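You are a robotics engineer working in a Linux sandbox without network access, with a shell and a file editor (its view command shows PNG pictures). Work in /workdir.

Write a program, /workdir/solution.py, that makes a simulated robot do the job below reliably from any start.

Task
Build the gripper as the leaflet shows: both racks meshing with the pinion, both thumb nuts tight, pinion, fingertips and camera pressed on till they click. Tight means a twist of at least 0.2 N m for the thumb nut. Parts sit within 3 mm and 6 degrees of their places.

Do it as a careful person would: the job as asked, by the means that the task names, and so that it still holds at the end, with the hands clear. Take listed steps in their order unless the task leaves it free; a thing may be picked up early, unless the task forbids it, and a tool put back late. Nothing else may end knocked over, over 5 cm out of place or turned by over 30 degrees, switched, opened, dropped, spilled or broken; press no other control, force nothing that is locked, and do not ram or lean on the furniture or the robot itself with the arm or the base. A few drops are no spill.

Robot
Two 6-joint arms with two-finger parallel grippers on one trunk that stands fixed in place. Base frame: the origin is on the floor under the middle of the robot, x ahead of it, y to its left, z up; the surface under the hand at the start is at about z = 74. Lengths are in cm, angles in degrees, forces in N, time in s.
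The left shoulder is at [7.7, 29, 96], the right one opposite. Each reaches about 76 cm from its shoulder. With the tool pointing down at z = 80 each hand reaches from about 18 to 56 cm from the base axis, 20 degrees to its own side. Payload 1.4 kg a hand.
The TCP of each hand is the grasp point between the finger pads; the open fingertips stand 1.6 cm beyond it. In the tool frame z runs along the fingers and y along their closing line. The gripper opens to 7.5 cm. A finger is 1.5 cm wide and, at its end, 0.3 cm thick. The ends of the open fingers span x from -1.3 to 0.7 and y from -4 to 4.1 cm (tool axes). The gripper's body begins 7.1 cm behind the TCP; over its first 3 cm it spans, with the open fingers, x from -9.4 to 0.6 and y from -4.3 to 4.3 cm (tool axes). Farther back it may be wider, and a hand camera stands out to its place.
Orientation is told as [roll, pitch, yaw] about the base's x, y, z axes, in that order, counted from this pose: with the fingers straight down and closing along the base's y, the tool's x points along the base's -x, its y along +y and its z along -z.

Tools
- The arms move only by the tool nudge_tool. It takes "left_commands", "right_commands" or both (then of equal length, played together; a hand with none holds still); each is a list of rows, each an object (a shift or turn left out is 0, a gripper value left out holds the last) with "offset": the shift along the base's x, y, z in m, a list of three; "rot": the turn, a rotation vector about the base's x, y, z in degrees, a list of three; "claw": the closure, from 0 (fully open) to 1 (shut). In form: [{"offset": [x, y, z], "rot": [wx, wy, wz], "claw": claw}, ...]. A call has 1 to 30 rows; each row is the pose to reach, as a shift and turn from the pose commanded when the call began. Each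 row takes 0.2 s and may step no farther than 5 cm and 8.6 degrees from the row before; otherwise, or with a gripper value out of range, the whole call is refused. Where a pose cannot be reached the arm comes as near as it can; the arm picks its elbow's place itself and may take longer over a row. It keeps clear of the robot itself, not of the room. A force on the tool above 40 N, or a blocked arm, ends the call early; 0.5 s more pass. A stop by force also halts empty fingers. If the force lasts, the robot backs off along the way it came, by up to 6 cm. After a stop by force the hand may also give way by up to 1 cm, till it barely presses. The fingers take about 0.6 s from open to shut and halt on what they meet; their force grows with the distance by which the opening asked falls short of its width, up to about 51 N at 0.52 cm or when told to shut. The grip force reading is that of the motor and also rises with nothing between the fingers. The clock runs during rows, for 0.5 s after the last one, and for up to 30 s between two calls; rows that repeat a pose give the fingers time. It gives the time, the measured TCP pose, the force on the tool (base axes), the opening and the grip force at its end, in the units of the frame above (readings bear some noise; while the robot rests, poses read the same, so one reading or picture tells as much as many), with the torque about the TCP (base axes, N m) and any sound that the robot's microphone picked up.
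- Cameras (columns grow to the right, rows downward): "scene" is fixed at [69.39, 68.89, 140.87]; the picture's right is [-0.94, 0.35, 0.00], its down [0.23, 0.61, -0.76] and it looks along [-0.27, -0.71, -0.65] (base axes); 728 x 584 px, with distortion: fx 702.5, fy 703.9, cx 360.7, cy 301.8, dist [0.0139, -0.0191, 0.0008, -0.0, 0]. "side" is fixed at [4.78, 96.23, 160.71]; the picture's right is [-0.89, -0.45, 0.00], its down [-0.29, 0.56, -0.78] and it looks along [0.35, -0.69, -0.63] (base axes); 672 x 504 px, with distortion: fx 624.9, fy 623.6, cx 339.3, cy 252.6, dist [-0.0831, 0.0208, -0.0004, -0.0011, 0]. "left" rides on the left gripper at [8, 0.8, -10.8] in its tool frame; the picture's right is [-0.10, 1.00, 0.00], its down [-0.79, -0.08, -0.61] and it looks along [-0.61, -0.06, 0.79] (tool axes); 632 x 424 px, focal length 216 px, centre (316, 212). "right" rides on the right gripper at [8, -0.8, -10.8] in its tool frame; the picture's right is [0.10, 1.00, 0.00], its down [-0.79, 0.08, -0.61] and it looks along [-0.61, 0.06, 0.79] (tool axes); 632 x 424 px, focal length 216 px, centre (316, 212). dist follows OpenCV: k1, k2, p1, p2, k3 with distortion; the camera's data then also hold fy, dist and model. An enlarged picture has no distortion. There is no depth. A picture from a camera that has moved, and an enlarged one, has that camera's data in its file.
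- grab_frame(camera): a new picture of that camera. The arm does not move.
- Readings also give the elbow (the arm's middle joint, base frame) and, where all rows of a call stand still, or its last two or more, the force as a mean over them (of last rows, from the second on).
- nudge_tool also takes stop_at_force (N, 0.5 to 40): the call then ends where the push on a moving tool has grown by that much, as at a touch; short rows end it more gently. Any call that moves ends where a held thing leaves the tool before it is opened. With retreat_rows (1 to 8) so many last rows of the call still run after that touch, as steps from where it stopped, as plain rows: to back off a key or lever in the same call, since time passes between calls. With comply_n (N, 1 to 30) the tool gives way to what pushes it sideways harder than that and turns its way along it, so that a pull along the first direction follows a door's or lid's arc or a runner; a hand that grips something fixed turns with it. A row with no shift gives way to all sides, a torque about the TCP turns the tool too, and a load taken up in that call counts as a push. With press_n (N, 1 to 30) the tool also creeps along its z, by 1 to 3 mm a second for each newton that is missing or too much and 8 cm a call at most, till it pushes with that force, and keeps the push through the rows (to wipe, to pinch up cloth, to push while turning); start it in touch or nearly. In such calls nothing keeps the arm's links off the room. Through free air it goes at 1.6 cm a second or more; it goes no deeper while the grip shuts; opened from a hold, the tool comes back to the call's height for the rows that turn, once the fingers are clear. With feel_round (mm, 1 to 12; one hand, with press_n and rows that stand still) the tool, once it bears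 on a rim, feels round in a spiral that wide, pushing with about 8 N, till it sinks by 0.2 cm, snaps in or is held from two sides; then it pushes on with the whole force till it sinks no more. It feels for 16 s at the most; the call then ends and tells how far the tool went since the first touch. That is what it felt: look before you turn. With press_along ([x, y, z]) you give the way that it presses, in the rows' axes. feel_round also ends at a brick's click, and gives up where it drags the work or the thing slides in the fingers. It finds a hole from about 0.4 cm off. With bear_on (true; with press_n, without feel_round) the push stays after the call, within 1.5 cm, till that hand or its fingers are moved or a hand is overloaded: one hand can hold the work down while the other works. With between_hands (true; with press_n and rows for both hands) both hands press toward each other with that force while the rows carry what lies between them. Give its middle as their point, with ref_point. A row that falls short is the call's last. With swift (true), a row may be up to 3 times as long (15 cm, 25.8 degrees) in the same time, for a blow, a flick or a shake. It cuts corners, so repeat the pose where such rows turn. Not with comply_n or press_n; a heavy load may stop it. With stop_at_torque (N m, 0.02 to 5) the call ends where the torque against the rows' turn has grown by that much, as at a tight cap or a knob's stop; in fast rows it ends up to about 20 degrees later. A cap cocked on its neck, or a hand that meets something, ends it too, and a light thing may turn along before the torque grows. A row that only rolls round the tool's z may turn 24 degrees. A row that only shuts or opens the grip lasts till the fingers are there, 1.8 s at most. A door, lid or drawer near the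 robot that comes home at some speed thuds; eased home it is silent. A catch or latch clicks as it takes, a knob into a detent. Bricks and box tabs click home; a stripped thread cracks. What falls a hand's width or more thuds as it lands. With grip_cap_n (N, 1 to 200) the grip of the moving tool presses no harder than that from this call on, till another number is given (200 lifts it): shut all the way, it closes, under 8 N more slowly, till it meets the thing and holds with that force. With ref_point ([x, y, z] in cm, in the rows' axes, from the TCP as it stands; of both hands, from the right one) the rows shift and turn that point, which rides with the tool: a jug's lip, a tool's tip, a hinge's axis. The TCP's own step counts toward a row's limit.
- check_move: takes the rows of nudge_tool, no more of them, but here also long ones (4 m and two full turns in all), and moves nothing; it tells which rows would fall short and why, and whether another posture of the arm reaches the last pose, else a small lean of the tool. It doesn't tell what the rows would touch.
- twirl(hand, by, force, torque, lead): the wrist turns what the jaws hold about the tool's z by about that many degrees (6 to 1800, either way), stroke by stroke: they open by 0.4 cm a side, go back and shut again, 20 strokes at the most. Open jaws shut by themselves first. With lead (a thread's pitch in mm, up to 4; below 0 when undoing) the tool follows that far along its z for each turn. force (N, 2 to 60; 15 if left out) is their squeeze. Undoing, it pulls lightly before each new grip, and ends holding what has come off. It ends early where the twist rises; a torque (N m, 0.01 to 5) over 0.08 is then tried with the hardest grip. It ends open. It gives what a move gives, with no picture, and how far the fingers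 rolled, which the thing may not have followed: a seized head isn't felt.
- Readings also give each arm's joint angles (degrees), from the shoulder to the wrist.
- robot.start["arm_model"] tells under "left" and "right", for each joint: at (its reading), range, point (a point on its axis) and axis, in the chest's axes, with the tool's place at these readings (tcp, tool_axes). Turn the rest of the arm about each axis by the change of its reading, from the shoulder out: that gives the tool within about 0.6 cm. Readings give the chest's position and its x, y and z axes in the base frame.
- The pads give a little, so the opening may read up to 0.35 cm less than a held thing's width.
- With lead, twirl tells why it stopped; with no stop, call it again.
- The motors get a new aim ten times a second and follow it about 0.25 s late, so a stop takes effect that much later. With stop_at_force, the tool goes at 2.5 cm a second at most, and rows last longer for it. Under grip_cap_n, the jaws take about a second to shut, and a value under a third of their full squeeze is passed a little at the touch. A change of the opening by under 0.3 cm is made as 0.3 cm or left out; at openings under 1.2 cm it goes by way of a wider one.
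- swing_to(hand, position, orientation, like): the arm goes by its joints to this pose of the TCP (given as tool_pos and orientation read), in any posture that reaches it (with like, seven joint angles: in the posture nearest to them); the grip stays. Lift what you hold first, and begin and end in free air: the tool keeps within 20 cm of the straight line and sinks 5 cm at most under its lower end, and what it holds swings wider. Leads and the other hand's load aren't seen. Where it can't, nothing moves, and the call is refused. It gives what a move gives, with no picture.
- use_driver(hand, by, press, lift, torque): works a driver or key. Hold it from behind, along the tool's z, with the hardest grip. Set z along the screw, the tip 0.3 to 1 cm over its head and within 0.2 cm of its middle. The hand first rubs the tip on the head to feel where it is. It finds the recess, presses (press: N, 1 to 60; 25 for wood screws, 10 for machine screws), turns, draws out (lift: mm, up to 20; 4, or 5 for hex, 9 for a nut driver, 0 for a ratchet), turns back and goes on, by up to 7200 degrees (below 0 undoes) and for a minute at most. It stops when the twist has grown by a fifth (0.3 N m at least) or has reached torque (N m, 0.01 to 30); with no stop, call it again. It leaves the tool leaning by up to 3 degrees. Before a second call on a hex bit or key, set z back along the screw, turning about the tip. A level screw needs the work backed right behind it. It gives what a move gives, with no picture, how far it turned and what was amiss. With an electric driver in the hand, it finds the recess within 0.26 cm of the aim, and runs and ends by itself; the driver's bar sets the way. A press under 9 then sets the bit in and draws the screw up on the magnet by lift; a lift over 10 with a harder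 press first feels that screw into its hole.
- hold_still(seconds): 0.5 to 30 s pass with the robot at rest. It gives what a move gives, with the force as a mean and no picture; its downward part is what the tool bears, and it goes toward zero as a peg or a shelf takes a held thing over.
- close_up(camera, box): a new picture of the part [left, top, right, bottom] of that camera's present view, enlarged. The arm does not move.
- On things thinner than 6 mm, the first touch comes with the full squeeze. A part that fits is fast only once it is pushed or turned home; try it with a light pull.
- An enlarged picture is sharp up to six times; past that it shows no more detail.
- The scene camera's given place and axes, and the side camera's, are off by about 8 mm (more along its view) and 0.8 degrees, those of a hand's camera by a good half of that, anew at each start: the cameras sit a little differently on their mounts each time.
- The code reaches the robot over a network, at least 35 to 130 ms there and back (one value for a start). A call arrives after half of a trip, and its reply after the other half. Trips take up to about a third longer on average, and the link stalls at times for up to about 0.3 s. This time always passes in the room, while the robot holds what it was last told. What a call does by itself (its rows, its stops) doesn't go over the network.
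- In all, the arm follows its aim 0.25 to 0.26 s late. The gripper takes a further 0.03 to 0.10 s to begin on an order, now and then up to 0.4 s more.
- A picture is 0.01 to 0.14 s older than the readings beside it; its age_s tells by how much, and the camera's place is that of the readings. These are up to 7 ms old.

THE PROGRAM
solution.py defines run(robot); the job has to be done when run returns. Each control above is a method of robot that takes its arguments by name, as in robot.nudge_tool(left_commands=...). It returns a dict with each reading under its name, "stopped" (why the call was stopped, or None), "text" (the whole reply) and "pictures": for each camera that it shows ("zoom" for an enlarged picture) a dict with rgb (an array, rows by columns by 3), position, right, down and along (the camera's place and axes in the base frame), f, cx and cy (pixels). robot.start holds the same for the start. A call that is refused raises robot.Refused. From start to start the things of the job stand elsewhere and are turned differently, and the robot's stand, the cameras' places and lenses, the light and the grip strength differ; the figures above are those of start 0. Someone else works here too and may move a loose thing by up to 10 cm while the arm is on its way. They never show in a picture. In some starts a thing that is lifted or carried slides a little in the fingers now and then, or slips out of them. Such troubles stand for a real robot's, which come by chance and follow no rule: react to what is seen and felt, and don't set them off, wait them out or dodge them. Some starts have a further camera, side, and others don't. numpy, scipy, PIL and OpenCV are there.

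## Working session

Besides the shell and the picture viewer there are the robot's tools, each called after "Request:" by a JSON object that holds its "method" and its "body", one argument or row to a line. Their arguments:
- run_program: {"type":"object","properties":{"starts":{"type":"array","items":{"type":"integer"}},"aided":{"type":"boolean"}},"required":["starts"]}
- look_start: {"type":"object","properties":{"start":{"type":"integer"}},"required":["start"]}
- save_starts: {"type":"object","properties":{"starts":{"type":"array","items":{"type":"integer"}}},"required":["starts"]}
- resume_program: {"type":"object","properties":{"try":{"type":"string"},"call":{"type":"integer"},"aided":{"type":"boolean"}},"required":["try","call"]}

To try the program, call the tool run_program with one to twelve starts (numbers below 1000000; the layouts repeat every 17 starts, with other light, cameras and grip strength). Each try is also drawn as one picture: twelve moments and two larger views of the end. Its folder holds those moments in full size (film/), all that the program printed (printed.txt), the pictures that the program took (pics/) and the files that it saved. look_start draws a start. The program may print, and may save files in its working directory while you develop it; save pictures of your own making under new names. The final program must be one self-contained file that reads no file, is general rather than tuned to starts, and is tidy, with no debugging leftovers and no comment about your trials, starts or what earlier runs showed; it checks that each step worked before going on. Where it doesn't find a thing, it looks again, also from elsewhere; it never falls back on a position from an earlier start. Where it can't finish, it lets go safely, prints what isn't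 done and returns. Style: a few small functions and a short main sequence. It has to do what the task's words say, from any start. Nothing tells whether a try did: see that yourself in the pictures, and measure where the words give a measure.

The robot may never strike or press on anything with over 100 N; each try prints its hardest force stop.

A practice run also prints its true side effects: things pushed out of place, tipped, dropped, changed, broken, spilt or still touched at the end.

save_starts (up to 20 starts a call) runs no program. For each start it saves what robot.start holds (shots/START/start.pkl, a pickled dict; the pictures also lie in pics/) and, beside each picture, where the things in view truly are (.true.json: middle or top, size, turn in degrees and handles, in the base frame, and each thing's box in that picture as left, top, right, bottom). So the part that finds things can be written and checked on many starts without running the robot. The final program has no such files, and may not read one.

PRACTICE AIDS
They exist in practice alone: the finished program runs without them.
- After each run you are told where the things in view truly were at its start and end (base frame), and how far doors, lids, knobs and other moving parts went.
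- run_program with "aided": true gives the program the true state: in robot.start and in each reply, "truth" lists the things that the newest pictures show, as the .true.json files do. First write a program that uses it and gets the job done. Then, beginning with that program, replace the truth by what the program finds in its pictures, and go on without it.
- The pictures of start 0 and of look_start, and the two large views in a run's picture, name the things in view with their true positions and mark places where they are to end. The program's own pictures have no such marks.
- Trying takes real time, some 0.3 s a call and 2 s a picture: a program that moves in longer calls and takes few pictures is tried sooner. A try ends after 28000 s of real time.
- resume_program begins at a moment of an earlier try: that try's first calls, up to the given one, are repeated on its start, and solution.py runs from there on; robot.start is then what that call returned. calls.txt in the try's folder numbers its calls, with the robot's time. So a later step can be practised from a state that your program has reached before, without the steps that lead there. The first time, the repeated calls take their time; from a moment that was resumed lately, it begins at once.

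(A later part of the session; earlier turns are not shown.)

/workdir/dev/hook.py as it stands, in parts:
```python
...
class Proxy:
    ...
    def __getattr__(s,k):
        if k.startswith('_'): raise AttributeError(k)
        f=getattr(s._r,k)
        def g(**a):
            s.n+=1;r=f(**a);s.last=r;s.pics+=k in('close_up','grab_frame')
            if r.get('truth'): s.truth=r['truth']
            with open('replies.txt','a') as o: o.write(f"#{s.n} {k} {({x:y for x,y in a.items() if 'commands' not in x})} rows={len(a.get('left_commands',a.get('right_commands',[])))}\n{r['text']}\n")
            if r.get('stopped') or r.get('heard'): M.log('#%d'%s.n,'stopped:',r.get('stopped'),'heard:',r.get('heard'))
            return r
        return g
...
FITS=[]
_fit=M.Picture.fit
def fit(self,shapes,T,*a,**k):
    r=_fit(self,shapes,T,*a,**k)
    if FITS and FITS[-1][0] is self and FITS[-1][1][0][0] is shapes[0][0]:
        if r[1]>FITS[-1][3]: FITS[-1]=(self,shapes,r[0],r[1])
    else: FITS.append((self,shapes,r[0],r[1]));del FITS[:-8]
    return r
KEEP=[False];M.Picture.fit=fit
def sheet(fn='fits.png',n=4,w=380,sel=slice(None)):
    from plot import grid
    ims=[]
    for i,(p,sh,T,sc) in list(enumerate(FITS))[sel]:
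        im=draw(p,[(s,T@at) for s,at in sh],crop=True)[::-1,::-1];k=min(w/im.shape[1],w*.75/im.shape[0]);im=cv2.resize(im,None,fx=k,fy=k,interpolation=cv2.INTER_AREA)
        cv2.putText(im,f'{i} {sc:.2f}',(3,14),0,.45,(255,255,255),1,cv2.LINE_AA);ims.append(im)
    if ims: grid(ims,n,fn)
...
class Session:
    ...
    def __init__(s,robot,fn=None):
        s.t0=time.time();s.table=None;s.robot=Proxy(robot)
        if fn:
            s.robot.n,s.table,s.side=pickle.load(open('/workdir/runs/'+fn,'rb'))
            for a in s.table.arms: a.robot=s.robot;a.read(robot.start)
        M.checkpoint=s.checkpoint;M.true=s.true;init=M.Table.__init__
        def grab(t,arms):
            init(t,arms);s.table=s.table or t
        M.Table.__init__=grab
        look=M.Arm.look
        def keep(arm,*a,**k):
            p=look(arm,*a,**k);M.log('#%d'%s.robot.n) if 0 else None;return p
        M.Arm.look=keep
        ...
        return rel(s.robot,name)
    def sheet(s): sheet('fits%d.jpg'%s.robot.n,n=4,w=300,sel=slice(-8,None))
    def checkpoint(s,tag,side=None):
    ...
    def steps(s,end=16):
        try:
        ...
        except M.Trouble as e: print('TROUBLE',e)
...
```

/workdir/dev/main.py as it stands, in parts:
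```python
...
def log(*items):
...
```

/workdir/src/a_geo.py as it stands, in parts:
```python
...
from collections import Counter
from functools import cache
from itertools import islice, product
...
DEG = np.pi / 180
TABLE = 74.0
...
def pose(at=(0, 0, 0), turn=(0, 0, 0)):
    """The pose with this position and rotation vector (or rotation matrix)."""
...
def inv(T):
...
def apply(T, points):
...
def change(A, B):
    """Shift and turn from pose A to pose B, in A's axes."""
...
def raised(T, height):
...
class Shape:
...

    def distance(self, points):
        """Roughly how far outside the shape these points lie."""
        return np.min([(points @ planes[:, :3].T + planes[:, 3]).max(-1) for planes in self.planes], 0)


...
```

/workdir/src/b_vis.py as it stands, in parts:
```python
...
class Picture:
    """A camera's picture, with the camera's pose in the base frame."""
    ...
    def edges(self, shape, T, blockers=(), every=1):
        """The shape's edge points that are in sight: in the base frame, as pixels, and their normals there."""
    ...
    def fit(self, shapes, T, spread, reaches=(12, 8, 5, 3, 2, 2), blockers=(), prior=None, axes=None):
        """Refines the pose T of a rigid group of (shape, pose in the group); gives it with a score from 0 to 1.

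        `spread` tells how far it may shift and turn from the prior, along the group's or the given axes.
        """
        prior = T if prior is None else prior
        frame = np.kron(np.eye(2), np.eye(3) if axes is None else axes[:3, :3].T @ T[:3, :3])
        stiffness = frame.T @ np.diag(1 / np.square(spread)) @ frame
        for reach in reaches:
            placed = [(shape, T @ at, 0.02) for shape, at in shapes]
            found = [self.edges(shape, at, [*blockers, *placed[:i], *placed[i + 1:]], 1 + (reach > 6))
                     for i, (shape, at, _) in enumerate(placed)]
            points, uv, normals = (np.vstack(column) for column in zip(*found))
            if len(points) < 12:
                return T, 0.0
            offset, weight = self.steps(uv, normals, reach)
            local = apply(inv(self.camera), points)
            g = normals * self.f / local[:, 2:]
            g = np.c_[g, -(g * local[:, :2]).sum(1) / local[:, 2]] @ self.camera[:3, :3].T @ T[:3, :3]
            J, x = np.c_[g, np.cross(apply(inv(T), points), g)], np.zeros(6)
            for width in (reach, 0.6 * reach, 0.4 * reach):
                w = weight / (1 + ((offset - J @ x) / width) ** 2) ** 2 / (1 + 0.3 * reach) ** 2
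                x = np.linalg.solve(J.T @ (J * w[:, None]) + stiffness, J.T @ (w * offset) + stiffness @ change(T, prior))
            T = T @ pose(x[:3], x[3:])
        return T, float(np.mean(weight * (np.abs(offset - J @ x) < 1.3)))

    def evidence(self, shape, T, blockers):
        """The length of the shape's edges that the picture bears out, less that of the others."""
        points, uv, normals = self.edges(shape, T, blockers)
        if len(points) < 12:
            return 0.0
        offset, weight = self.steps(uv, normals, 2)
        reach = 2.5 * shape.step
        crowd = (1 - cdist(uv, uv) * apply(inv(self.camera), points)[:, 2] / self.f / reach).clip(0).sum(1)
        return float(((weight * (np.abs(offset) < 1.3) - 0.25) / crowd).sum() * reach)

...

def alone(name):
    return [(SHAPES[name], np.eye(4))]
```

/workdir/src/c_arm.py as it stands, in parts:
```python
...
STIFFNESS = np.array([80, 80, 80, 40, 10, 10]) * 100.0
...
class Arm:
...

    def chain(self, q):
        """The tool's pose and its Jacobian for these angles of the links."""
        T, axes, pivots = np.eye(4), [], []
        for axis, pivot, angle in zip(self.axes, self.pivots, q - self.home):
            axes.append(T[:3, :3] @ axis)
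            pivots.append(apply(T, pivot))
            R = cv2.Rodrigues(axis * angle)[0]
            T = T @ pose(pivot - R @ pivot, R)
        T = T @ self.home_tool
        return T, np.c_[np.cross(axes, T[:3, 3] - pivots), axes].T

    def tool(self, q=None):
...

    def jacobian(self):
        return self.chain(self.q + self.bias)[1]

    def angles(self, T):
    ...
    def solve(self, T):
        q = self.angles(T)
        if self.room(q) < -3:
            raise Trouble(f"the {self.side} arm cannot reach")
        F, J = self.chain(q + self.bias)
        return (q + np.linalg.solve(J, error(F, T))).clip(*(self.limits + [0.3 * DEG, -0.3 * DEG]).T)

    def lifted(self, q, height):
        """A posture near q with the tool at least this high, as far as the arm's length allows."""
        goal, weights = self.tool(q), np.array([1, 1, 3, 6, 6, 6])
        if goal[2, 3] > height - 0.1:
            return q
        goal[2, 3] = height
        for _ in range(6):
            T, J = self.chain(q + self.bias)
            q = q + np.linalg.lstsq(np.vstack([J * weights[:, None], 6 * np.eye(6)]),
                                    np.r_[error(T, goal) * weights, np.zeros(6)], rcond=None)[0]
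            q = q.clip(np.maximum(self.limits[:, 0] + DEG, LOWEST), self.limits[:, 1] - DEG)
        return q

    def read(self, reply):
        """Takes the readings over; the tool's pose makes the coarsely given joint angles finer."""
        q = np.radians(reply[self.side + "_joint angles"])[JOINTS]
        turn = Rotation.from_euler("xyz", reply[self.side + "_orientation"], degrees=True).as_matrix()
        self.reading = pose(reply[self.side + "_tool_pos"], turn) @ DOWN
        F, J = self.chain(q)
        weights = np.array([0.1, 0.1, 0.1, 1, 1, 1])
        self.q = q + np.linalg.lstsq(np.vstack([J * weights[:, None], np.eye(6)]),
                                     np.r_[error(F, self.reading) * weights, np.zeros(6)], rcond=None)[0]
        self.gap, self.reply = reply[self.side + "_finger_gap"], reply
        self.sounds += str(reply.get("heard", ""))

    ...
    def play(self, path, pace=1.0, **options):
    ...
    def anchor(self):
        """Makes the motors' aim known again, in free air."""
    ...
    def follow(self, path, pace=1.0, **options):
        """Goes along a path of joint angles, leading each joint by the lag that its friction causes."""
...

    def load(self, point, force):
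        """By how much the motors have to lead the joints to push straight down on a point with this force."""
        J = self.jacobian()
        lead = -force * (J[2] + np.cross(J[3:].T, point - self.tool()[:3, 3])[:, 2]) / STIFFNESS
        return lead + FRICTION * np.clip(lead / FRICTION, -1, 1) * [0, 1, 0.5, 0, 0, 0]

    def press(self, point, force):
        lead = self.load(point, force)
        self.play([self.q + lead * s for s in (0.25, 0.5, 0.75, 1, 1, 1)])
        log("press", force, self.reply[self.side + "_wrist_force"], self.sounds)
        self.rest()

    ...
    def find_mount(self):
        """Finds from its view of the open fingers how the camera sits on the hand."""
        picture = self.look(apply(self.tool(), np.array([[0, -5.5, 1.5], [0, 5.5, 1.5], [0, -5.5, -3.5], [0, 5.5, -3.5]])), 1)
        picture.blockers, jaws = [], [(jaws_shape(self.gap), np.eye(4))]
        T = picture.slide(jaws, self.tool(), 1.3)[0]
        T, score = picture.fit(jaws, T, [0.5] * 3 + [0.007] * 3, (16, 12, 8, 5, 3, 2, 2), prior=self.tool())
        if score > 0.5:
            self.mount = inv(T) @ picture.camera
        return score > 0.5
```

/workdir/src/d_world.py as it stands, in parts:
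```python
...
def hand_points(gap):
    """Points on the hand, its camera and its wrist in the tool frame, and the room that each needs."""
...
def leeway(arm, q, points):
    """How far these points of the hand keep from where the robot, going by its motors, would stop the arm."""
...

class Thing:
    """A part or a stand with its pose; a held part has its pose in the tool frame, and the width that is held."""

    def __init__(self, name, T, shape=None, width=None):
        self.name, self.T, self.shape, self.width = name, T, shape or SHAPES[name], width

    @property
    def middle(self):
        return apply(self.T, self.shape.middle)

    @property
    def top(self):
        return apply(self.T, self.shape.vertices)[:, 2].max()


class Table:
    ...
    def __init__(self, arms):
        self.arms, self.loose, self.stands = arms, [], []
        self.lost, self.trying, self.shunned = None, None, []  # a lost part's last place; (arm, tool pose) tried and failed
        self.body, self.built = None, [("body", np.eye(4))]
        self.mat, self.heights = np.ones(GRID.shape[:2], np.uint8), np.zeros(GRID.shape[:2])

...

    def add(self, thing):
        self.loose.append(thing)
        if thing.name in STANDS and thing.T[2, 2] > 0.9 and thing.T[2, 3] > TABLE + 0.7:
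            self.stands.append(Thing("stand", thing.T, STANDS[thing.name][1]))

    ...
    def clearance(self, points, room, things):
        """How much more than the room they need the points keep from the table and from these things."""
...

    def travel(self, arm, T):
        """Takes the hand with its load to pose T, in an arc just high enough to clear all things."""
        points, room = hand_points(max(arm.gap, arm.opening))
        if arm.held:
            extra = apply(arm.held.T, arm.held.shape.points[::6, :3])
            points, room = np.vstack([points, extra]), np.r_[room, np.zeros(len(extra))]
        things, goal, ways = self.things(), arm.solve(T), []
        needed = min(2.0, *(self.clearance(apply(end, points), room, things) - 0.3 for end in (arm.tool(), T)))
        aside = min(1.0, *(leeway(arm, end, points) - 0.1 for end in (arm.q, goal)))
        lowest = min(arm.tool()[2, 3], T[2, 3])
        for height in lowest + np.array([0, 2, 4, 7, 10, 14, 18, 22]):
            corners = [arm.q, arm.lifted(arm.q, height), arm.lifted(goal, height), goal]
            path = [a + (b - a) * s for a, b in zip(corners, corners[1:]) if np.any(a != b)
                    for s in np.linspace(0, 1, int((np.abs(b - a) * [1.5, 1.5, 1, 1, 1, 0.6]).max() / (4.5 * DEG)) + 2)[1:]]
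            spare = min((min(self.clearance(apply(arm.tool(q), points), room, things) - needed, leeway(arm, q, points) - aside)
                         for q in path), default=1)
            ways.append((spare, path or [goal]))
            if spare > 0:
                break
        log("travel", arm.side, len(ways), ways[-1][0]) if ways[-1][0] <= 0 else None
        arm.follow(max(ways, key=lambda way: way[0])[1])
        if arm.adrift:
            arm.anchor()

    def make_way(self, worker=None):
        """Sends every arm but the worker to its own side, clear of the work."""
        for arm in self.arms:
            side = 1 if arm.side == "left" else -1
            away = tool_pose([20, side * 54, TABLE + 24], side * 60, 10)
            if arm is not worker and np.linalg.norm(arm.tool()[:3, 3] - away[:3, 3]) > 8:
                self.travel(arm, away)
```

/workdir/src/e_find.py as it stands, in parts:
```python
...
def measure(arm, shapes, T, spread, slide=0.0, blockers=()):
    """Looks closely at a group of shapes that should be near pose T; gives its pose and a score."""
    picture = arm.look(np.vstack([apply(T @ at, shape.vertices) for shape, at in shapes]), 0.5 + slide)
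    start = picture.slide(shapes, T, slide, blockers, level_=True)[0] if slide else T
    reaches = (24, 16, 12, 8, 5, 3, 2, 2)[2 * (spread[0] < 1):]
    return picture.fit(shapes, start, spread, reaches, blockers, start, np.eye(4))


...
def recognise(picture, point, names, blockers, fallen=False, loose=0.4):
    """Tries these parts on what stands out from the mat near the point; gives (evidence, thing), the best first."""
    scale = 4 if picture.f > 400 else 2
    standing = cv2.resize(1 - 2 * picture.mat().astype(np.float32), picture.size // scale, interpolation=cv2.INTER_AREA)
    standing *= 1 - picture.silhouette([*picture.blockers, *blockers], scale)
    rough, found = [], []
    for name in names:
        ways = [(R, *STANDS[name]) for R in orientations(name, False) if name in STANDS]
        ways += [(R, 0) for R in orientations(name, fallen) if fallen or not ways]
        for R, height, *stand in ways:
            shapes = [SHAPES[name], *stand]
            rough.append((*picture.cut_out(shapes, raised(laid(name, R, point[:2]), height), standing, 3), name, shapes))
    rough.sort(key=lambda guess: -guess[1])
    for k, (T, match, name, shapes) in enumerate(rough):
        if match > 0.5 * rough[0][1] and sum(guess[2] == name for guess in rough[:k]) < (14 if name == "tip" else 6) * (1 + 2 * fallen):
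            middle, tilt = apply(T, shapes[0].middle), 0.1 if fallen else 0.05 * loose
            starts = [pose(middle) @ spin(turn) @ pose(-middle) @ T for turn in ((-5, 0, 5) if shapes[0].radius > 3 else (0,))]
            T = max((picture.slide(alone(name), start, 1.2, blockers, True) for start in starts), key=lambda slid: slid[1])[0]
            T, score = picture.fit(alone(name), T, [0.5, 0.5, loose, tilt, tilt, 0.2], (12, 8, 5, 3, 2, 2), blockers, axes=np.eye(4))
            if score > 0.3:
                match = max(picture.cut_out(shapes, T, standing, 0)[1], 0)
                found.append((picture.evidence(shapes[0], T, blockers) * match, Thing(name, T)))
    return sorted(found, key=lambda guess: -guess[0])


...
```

```bash
cd /workdir && cp -r src src_036 && python3 - <<'E'
import re
def sub(fn,a,b,n=1):
    s=open(fn).read()
    assert s.count(a)>=1,(fn,a)
    if n==1: assert s.count(a)==1,(fn,a,s.count(a))
    open(fn,'w').write(s.replace(a,b))
# ---- vision: fit over several pictures
f='src/b_vis.py';s=open(f).read()
i=s.index('    def fit(self');j=s.index('    def evidence(self')
s=s[:i]+'''    def group_edges(self, shapes, T, blockers, every):
        """Like `edges`, for a rigid group of (shape, pose in the group)."""
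        placed = [(shape, T @ at, 0.02) for shape, at in shapes]
        found = [self.edges(shape, at, [*blockers, *placed[:i], *placed[i + 1:]], every) for i, (shape, at, _) in enumerate(placed)]
        return (np.vstack(column) for column in zip(*found))

    def misfit(self, shapes, T, blockers, reach):
        """A row for each edge point of the group: how far off it shows, its weight, and how the pose moves it."""
        points, uv, normals = self.group_edges(shapes, T, blockers, 1 + (reach > 6))
        if not len(points):
            return np.zeros((0, 8))
        local = apply(inv(self.camera), points)
        g = normals * self.f / local[:, 2:]
        g = np.c_[g, -(g * local[:, :2]).sum(1) / local[:, 2]] @ self.camera[:3, :3].T @ T[:3, :3]
        return np.column_stack([*self.steps(uv, normals, reach), g, np.cross(apply(inv(T), points), g)])

'''+s[j:]
a='''        placed = [(shape, T @ at, 0.02) for shape, at in shapes]
        found = [self.edges(shape, at, [*blockers, *placed[:i], *placed[i + 1:]], 2)
                 for i, (shape, at, _) in enumerate(placed)]
        points, uv, normals = (np.vstack(column) for column in zip(*found))
'''
assert a in s
s=s.replace(a,'        points, uv, normals = self.group_edges(shapes, T, blockers, 2)\n')
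s=s.replace('''def alone(name):''','''def fit(pictures, shapes, T, spread, reach=12, blockers=(), prior=None, axes=None):
    """Refines the pose T of a group whose edges show within `reach` pixels; gives it with a score from 0 to 1.

    `spread` tells how far it may shift and turn from the prior, along the group's or the given axes.
    """
    prior = T if prior is None else prior
    frame = np.kron(np.eye(2), np.eye(3) if axes is None else axes[:3, :3].T @ T[:3, :3])
    stiffness = frame.T @ np.diag(1 / np.square(spread)) @ frame
    for reach in [r for r in (24, 16, 12, 8, 5, 3, 2, 2) if r <= reach]:
        rows = np.vstack([picture.misfit(shapes, T, blockers, reach) for picture in pictures])
        if len(rows) < 12:
            return T, 0.0
        offset, weight, J, x = rows[:, 0], rows[:, 1], rows[:, 2:], np.zeros(6)
        for width in (reach, 0.6 * reach, 0.4 * reach):
            w = weight / (1 + ((offset - J @ x) / width) ** 2) ** 2 / (1 + 0.3 * reach) ** 2
            x = np.linalg.solve(J.T @ (J * w[:, None]) + stiffness, J.T @ (w * offset) + stiffness @ change(T, prior))
        T = T @ pose(x[:3], x[3:])
    return T, float(np.mean(weight * (np.abs(offset - J @ x) < 1.3)))


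def alone(name):''')
open(f,'w').write(s)
# ---- shapes
sub('src/a_geo.py','''    def distance(self, points):''','''    def cloud(self):
        """Points about a centimetre apart that fill the boxes round the solids."""
        return np.vstack([list(product(*(np.linspace(a, b, int(b - a) + 2) for a, b in zip(solid.min(0), solid.max(0)))))
                          for solid in self.solids])

    def distance(self, points):''')
# ---- arm
f='src/c_arm.py'
sub(f,'''    def chain(self, q):
        """The tool's pose and its Jacobian for these angles of the links."""
''','''    def chain(self, q):
        """The tool's pose, its Jacobian and the joints' places for these angles of the links."""
''')
sub(f,"return T, np.c_[np.cross(axes, T[:3, 3] - pivots), axes].T","return T, np.c_[np.cross(axes, T[:3, 3] - pivots), axes].T, np.array(pivots)")
sub(f,'''    def jacobian(self):
        return self.chain(self.q + self.bias)[1]
''','''    def jacobian(self, q=None):
        return self.chain((self.q if q is None else q) + self.bias)[1]
''')
sub(f,"F, J = self.chain(q + self.bias)","F, J, _ = self.chain(q + self.bias)")
sub(f,"T, J = self.chain(q + self.bias)","T, J, _ = self.chain(q + self.bias)")
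sub(f,"F, J = self.chain(q)","F, J, _ = self.chain(q)")
sub(f,'''    def load(self, point, force):
        """By how much the motors have to lead the joints to push straight down on a point with this force."""
        J = self.jacobian()
        lead = -force * (J[2] + np.cross(J[3:].T, point - self.tool()[:3, 3])[:, 2]) / STIFFNESS
''','''    def load(self, q, point, force):
        """By how much the motors have to lead the joints to push straight down on a point with this force."""
        T, J, _ = self.chain(q + self.bias)
        lead = -force * (J[2] + np.cross(J[3:].T, point - T[:3, 3])[:, 2]) / STIFFNESS
''')
sub(f,'''        lead = self.load(point, force)
        self.play([self.q + lead * s for s in (0.25, 0.5, 0.75, 1, 1, 1)])
        log(''','''        lead = self.load(self.q, point, force)
        with suppress(Trouble):
            self.play([self.q + lead * s for s in (0.2, 0.4, 0.6, 0.8, 1, 1, 1)])
        log(''')
sub(f,'''        T, score = picture.fit(jaws, T, [0.5] * 3 + [0.007] * 3, (16, 12, 8, 5, 3, 2, 2), prior=self.tool())''','''        T, score = fit([picture], jaws, T, [0.5] * 3 + [0.007] * 3, 16, prior=self.tool())''')
sub('src/a_geo.py','from functools import cache','from contextlib import suppress\nfrom functools import cache')
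# ---- world
f='src/d_world.py'
sub(f,'''class Thing:''','''def bulk(arm, q):
    """Points that stand for the hand and the arm, each with how thick it is there."""
    T, _, joints = arm.chain(q + arm.bias)
    hand, limbs = apply(T, hand_points(arm.gap)[0][::4]), np.linspace(joints[1:3], joints[2:4], 7).reshape(-1, 3)
    return np.vstack([hand, limbs]), np.r_[np.full(len(hand), 0.5), np.full(len(limbs), 4.5)]


def apart(one, other):
    return (cdist(one[0], other[0]) - one[1][:, None] - other[1]).min()


class Thing:''')
s=open(f).read();i=s.index('    def travel(self');j=s.index('    def make_way')
s=s[:i]+'''    def other(self, arm):
        return self.arms[arm is self.arms[0]]

    def route(self, arm, T):
        """The joints' path to pose T, in an arc just high enough to clear everything; and its room to spare."""
        points, room = hand_points(max(arm.gap, arm.opening))
        if arm.held:
            load = apply(arm.held.T, arm.held.shape.cloud())
            points, room = np.vstack([points, load]), np.r_[room, np.zeros(len(load))]
        things, goal, other, ways = self.things(), arm.solve(T), bulk(self.other(arm), self.other(arm).q), []

        def spare(q):
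            return np.array([self.clearance(apply(arm.tool(q), points), room, things) - 2.2,
                             leeway(arm, q, points) - 1.5, apart(bulk(arm, q), other) - 4.5])
        first, last = ((spare(q) - 0.3).clip(max=0) for q in (arm.q, goal))
        excused = first, np.minimum(first, last) * [0, 1, 1], last
        for height in min(arm.tool()[2, 3], T[2, 3]) + np.array([0, 2, 4, 7, 10, 14, 18, 22]):
            corners = [arm.q, arm.lifted(arm.q, height), arm.lifted(goal, height), goal]
            path = [(a + (b - a) * s, less) for a, b, less in zip(corners, corners[1:], excused) if np.any(a != b)
                    for s in np.linspace(0, 1, int((np.abs(b - a) * [1.5, 1.5, 1, 1, 1, 0.6]).max() / (4.5 * DEG)) + 2)[1:]]
            ways.append(([q for q, _ in path] or [goal], min(((spare(q) - less).min() for q, less in path), default=1)))
            if ways[-1][1] > 0:
                break
        return max(ways, key=lambda way: way[1])

    def travel(self, arm, T):
        path, spare = self.route(arm, T)
        log("travel", arm.side, spare) if spare <= 0 else None
        arm.follow(path)
        if arm.adrift:
            arm.anchor()

'''+s[j:]
s=s.replace('''        """Sends every arm but the worker to its own side, clear of the work."""
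        for arm in self.arms:
''','''        """Sends every arm but the worker to its own side, clear of the work."""
        order, self.helper = sorted(self.arms, key=lambda arm: arm is not self.helper), None
        for arm in order:
''')
s=s.replace('''        self.body, self.built = None, [("body", np.eye(4))]''','''        self.body, self.built, self.helper = None, [("body", np.eye(4))], None''')
s=s.replace('''    def add(self, thing):
        self.loose.append(thing)
''','''    def add(self, thing):
        thing.T = raised(thing.T, max(TABLE - apply(thing.T, thing.shape.vertices)[:, 2].min(), 0))
        self.loose.append(thing)
''')
open(f,'w').write(s)
# ---- find
f='src/e_find.py'
sub(f,'''    reaches = (24, 16, 12, 8, 5, 3, 2, 2)[2 * (spread[0] < 1):]
    return picture.fit(shapes, start, spread, reaches, blockers, start, np.eye(4))''','''    return fit([picture], shapes, start, spread, 12 if spread[0] < 1 else 24, blockers, axes=np.eye(4))''')
sub(f,'''picture.fit(alone(name), T, [0.5, 0.5, loose, tilt, tilt, 0.2], (12, 8, 5, 3, 2, 2), blockers, axes=np.eye(4))''','''fit([picture], alone(name), T, [0.5, 0.5, loose, tilt, tilt, 0.2], 12, blockers, axes=np.eye(4))''')
# ---- hook
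f='dev/hook.py'
s=open(f).read();i=s.index('_fit=M.Picture.fit');j=s.index('def sheet(fn')
s=s[:i]+'''_fit=M.fit
def fit(pictures,shapes,T,*a,**k):
    r=_fit(pictures,shapes,T,*a,**k)
    for p in pictures:
        same=[i for i,f in enumerate(FITS) if f[0] is p and f[1][0][0] is shapes[0][0]]
        if not same: FITS.append((p,shapes,r[0],r[1],p.camera));del FITS[:-12]
        elif r[1]>FITS[same[0]][3]: FITS[same[0]]=(p,shapes,r[0],r[1],p.camera)
    return r
KEEP=[False];M.fit=fit
'''+s[j:]
s=s.replace('''    for i,(p,sh,T,sc) in list(enumerate(FITS))[sel]:
''','''    for i,(p,sh,T,sc,cam) in list(enumerate(FITS))[sel]:
        T=p.camera@M.inv(cam)@T
''')
s=s.replace("        f=getattr(s._r,k)\n","        f=getattr(s._r,k)\n        if isinstance(f,type): return f\n")
s=s.replace("sel=slice(-8,None))","sel=slice(-12,None))")
s=s.replace("            for a in s.table.arms: a.robot=s.robot;a.read(robot.start)\n","            for a in s.table.arms: a.robot=s.robot;a.read(robot.start)\n            s.table.helper=getattr(s.table,'helper',None)\n")
open(f,'w').write(s)
E
grep -n "\.fit(" src/*.py
```

```text
src/g_job.py:13:    T, score = picture.fit(shapes, tool @ held.T, [0.15, 0.15, 0.15, 0.03, 0.03, 0.03])
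src/g_job.py:17:        slid = picture.fit(shapes, start, [0.3, 0.15, 0.3, 0.03, 0.1, 0.03], axes=tool)
src/g_job.py:113:    T, score = picture.fit(alone(name), table.body @ at, spread or PLAY[name], (12, 8, 5, 3, 2, 2)[spread is None:], [*others, *blockers])
src/g_job.py:125:        return picture.fit(shapes, T, [0.5, 0.5, 0.25, 0.009, 0.009, 0.06], (16, 12, 8, 5, 3, 2, 2), blockers,
```

```bash
cd /workdir && for f in runs/036_start*/replies.txt; do echo $f $(grep -h "grip_force" $f | awk '{print int($2)}' | sort -n | uniq -c | sort -rn | awk '$2>20' | head -3 | awk '{printf "%s(x%s) ",$2,$1}'); done; grep -h -E "^(tighten|stroke)" runs/036_start{23,24}/log.txt | cut -c1-230 | sed -n 1,60p
```

```text
runs/036_start17/replies.txt 51(x17) 50(x17)
runs/036_start18/replies.txt 59(x242) 58(x155)
runs/036_start19/replies.txt 51(x4) 50(x1)
runs/036_start20/replies.txt 52(x76) 51(x67) 53(x1)
runs/036_start21/replies.txt 50(x31) 49(x29)
runs/036_start22/replies.txt 55(x276) 54(x219)
runs/036_start23/replies.txt 57(x199) 56(x170) 44(x1)
runs/036_start24/replies.txt 54(x161) 53(x118)
stroke 0 0.55 0 (5.25 0.05 foot 6.7 top 8.0 yaw -53 tilt 0) (-5.17 -0.04 foot 6.7 top 8.0 yaw 110 tilt 0) body [35.0, 4.2, 77.8] -139.0
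stroke 1 0.46 0 (5.19 0.03 foot 6.7 top 8.0 yaw -54 tilt 0) (-5.22 -0.02 foot 6.7 top 8.0 yaw -65 tilt 0) body [35.0, 4.2, 77.8] -138.0
stroke 2 0.39 0 (5.12 -0.04 foot 6.7 top 8.0 yaw -53 tilt 0) (-5.22 -0.02 foot 6.6 top 7.9 yaw 122 tilt 0) body [35.0, 4.2, 77.8] -138.0
stroke 3 0.31 0 (5.19 0.03 foot 6.7 top 8.0 yaw -53 tilt 0) (-5.22 -0.02 foot 6.6 top 7.9 yaw -44 tilt 0) body [35.1, 4.3, 77.8] -138.0
stroke 4 0.28 0 (5.20 -0.06 foot 6.7 top 8.0 yaw -53 tilt 0) (-5.20 -0.07 foot 6.5 top 7.8 yaw 141 tilt 0) body [35.1, 4.3, 77.8] -137.0
stroke 5 0.25 0 (5.13 0.01 foot 6.7 top 8.0 yaw -54 tilt 0) (-5.20 0.07 foot 6.5 top 7.8 yaw -32 tilt 0) body [35.1, 4.3, 77.8] -137.0
stroke 6 0.21 0 (5.16 -0.03 foot 6.7 top 8.0 yaw -53 tilt 0) (-5.16 -0.03 foot 6.5 top 7.8 yaw 166 tilt 0) body [35.1, 4.3, 77.8] -135.0
stroke 7 0.17 0 (5.16 -0.03 foot 6.7 top 8.0 yaw -53 tilt 0) (-5.23 -0.10 foot 6.4 top 7.7 yaw -6 tilt 0) body [35.1, 4.3, 77.8] -135.0
stroke 8 0.13 0 (5.25 -0.05 foot 6.7 top 8.0 yaw -54 tilt 0) (-5.15 0.06 foot 6.4 top 7.7 yaw -178 tilt 0) body [35.1, 4.4, 77.8] -134.0
stroke 9 0.07 1 (5.22 -0.02 foot 6.7 top 8.0 yaw -53 tilt 0) (-5.19 0.03 foot 6.3 top 7.6 yaw 50 tilt 0) body [34.9, 4.4, 77.8] -132.0
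stroke 10 0.04 2 (5.15 0.05 foot 6.7 top 8.0 yaw -53 tilt 0) (-5.19 0.03 foot 6.3 top 7.6 yaw -124 tilt 0) body [34.9, 4.4, 77.8] -132.0
tighten -35.85 [0.16, 0.4, -0.04] [0.3, 0.39, 0.07] 56.9 None (5.15 0.05 foot 6.7 top 8.0 yaw -53 tilt 0) (-5.19 0.03 foot 6.3 top 7.6 yaw -161 tilt 0) body [34.9, 4.4, 77.8] -132.0
stroke 11 0.05 3 (5.15 0.05 foot 6.7 top 8.0 yaw -53 tilt 0) (-5.26 -0.04 foot 6.3 top 7.6 yaw -161 tilt 0) body [34.9, 4.4, 77.8] -132.0
stroke 12 0.0 4 (5.20 0.02 foot 6.7 top 8.0 yaw -53 tilt 0) (-5.24 0.01 foot 6.2 top 7.5 yaw 38 tilt 0) body [34.8, 4.4, 77.8] -130.0
tighten -35.95 [0.12, 0.0, 0.0] [0.09, -0.03, 0.13] 57.3 None (5.20 0.02 foot 6.7 top 8.0 yaw -53 tilt 0) (-5.32 -0.06 foot 6.2 top 7.5 yaw 0 tilt 0) body [34.8, 4.4, 77.8] -130.0
stroke 13 -0.0 5 (5.21 -0.08 foot 6.7 top 8.0 yaw -54 tilt 0) (-5.30 0.03 foot 6.2 top 7.5 yaw 0 tilt 0) body [34.8, 4.4, 77.8] -129.0
stroke 14 -0.07 6 (5.23 0.06 foot 6.7 top 8.0 yaw -53 tilt 0) (-5.16 0.02 foot 6.2 top 7.5 yaw -161 tilt 0) body [34.8, 4.5, 77.8] -129.0
tighten -0.81 [0.05, 0.21, -0.02] [0.13, -0.16, -0.01] 56.8 stopped in row 5 (left hand): the torque grew by the amount asked; the commanded pose is now the measured one (5.24 -0.03 foot 6.7 top 8.0 yaw -54 tilt 0) (-5.22 0.05 foo
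stroke 0 0.6 0 (5.16 -0.01 foot 6.7 top 8.0 yaw -85 tilt 0) body [39.1, 20.4, 77.8] 120.0
stroke 1 0.54 0 (5.16 -0.01 foot 6.7 top 8.0 yaw 98 tilt 0) body [39.1, 20.4, 77.8] 120.0
stroke 2 0.49 0 (5.16 -0.01 foot 6.6 top 7.9 yaw -78 tilt 0) body [39.1, 20.4, 77.8] 120.0
stroke 3 0.43 0 (5.16 -0.01 foot 6.6 top 7.9 yaw 105 tilt 0) body [39.1, 20.4, 77.8] 120.0
stroke 4 0.39 0 (5.16 -0.01 foot 6.5 top 7.8 yaw -74 tilt 0) body [39.1, 20.4, 77.8] 120.0
stroke 5 0.33 0 (5.16 -0.01 foot 6.5 top 7.8 yaw 107 tilt 0) body [39.1, 20.4, 77.8] 120.0
stroke 6 0.28 0 (5.16 -0.01 foot 6.4 top 7.7 yaw -73 tilt 0) body [39.1, 20.4, 77.8] 120.0
stroke 7 0.23 0 (5.16 -0.01 foot 6.4 top 7.7 yaw 107 tilt 0) body [39.1, 20.4, 77.8] 120.0
stroke 8 0.17 0 (5.16 -0.01 foot 6.3 top 7.6 yaw -72 tilt 0) body [39.1, 20.4, 77.8] 120.0
stroke 9 0.11 0 (5.16 -0.01 foot 6.3 top 7.6 yaw 108 tilt 0) body [39.1, 20.4, 77.8] 120.0
stroke 10 0.07 1 (5.16 -0.01 foot 6.2 top 7.5 yaw -72 tilt 0) body [39.1, 20.4, 77.8] 120.0
stroke 11 0.01 2 (5.16 -0.01 foot 6.2 top 7.5 yaw 108 tilt 0) body [39.1, 20.4, 77.8] 120.0
tighten -31.66 [-0.18, -0.25, 0.02] [-0.03, -0.17, 0.05] 53.9 stopped in row 28 (left hand): the torque grew by the amount asked; the commanded pose is now the measured one (5.25 -0.06 foot 6.2 top 7.5 yaw 74 tilt 0) body [39.1, 2
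stroke 0 0.6 0 (5.21 0.08 foot 6.2 top 7.5 yaw 74 tilt 0) (-5.14 -0.06 foot 6.7 top 8.0 yaw -13 tilt 0) body [39.1, 20.4, 77.8] 120.0
stroke 1 0.55 0 (5.21 0.08 foot 6.2 top 7.5 yaw 74 tilt 0) (-5.23 -0.01 foot 6.7 top 8.0 yaw 169 tilt 0) body [39.1, 20.5, 77.8] 120.0
stroke 2 0.51 0 (5.23 -0.01 foot 6.2 top 7.5 yaw 73 tilt 0) (-5.21 0.08 foot 6.6 top 7.9 yaw -7 tilt 0) body [39.1, 20.5, 77.8] 121.0
stroke 3 0.46 0 (5.23 -0.01 foot 6.2 top 7.5 yaw 73 tilt 0) (-5.21 0.08 foot 6.6 top 7.9 yaw 179 tilt 0) body [39.1, 20.5, 77.8] 121.0
stroke 4 0.41 0 (5.23 -0.01 foot 6.2 top 7.5 yaw 73 tilt 0) (-5.26 -0.00 foot 6.5 top 7.8 yaw 3 tilt 0) body [39.1, 20.5, 77.8] 121.0
stroke 5 0.36 0 (5.23 -0.01 foot 6.2 top 7.5 yaw 74 tilt 0) (-5.18 -0.05 foot 6.5 top 7.8 yaw -175 tilt 0) body [39.1, 20.5, 77.8] 121.0
stroke 6 0.31 0 (5.15 0.04 foot 6.2 top 7.5 yaw 74 tilt 0) (-5.26 -0.00 foot 6.4 top 7.7 yaw 8 tilt 0) body [39.1, 20.6, 77.8] 121.0
stroke 7 0.26 0 (5.22 0.04 foot 6.2 top 7.5 yaw 73 tilt 0) (-5.16 0.04 foot 6.4 top 7.7 yaw -168 tilt 0) body [39.2, 20.6, 77.8] 122.0
stroke 8 0.22 0 (5.22 0.04 foot 6.2 top 7.5 yaw 74 tilt 0) (-5.16 0.04 foot 6.3 top 7.6 yaw 17 tilt 0) body [39.2, 20.6, 77.8] 122.0
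stroke 9 0.17 0 (5.22 0.04 foot 6.2 top 7.5 yaw 74 tilt 0) (-5.16 0.04 foot 6.3 top 7.6 yaw -158 tilt 0) body [39.2, 20.6, 77.8] 122.0
stroke 10 0.12 0 (5.22 0.04 foot 6.2 top 7.5 yaw 74 tilt 0) (-5.22 -0.05 foot 6.3 top 7.6 yaw 31 tilt 0) body [39.2, 20.6, 77.8] 122.0
stroke 11 0.07 0 (5.22 0.04 foot 6.2 top 7.5 yaw 74 tilt 0) (-5.16 0.04 foot 6.2 top 7.5 yaw -147 tilt 0) body [39.2, 20.6, 77.8] 122.0
```

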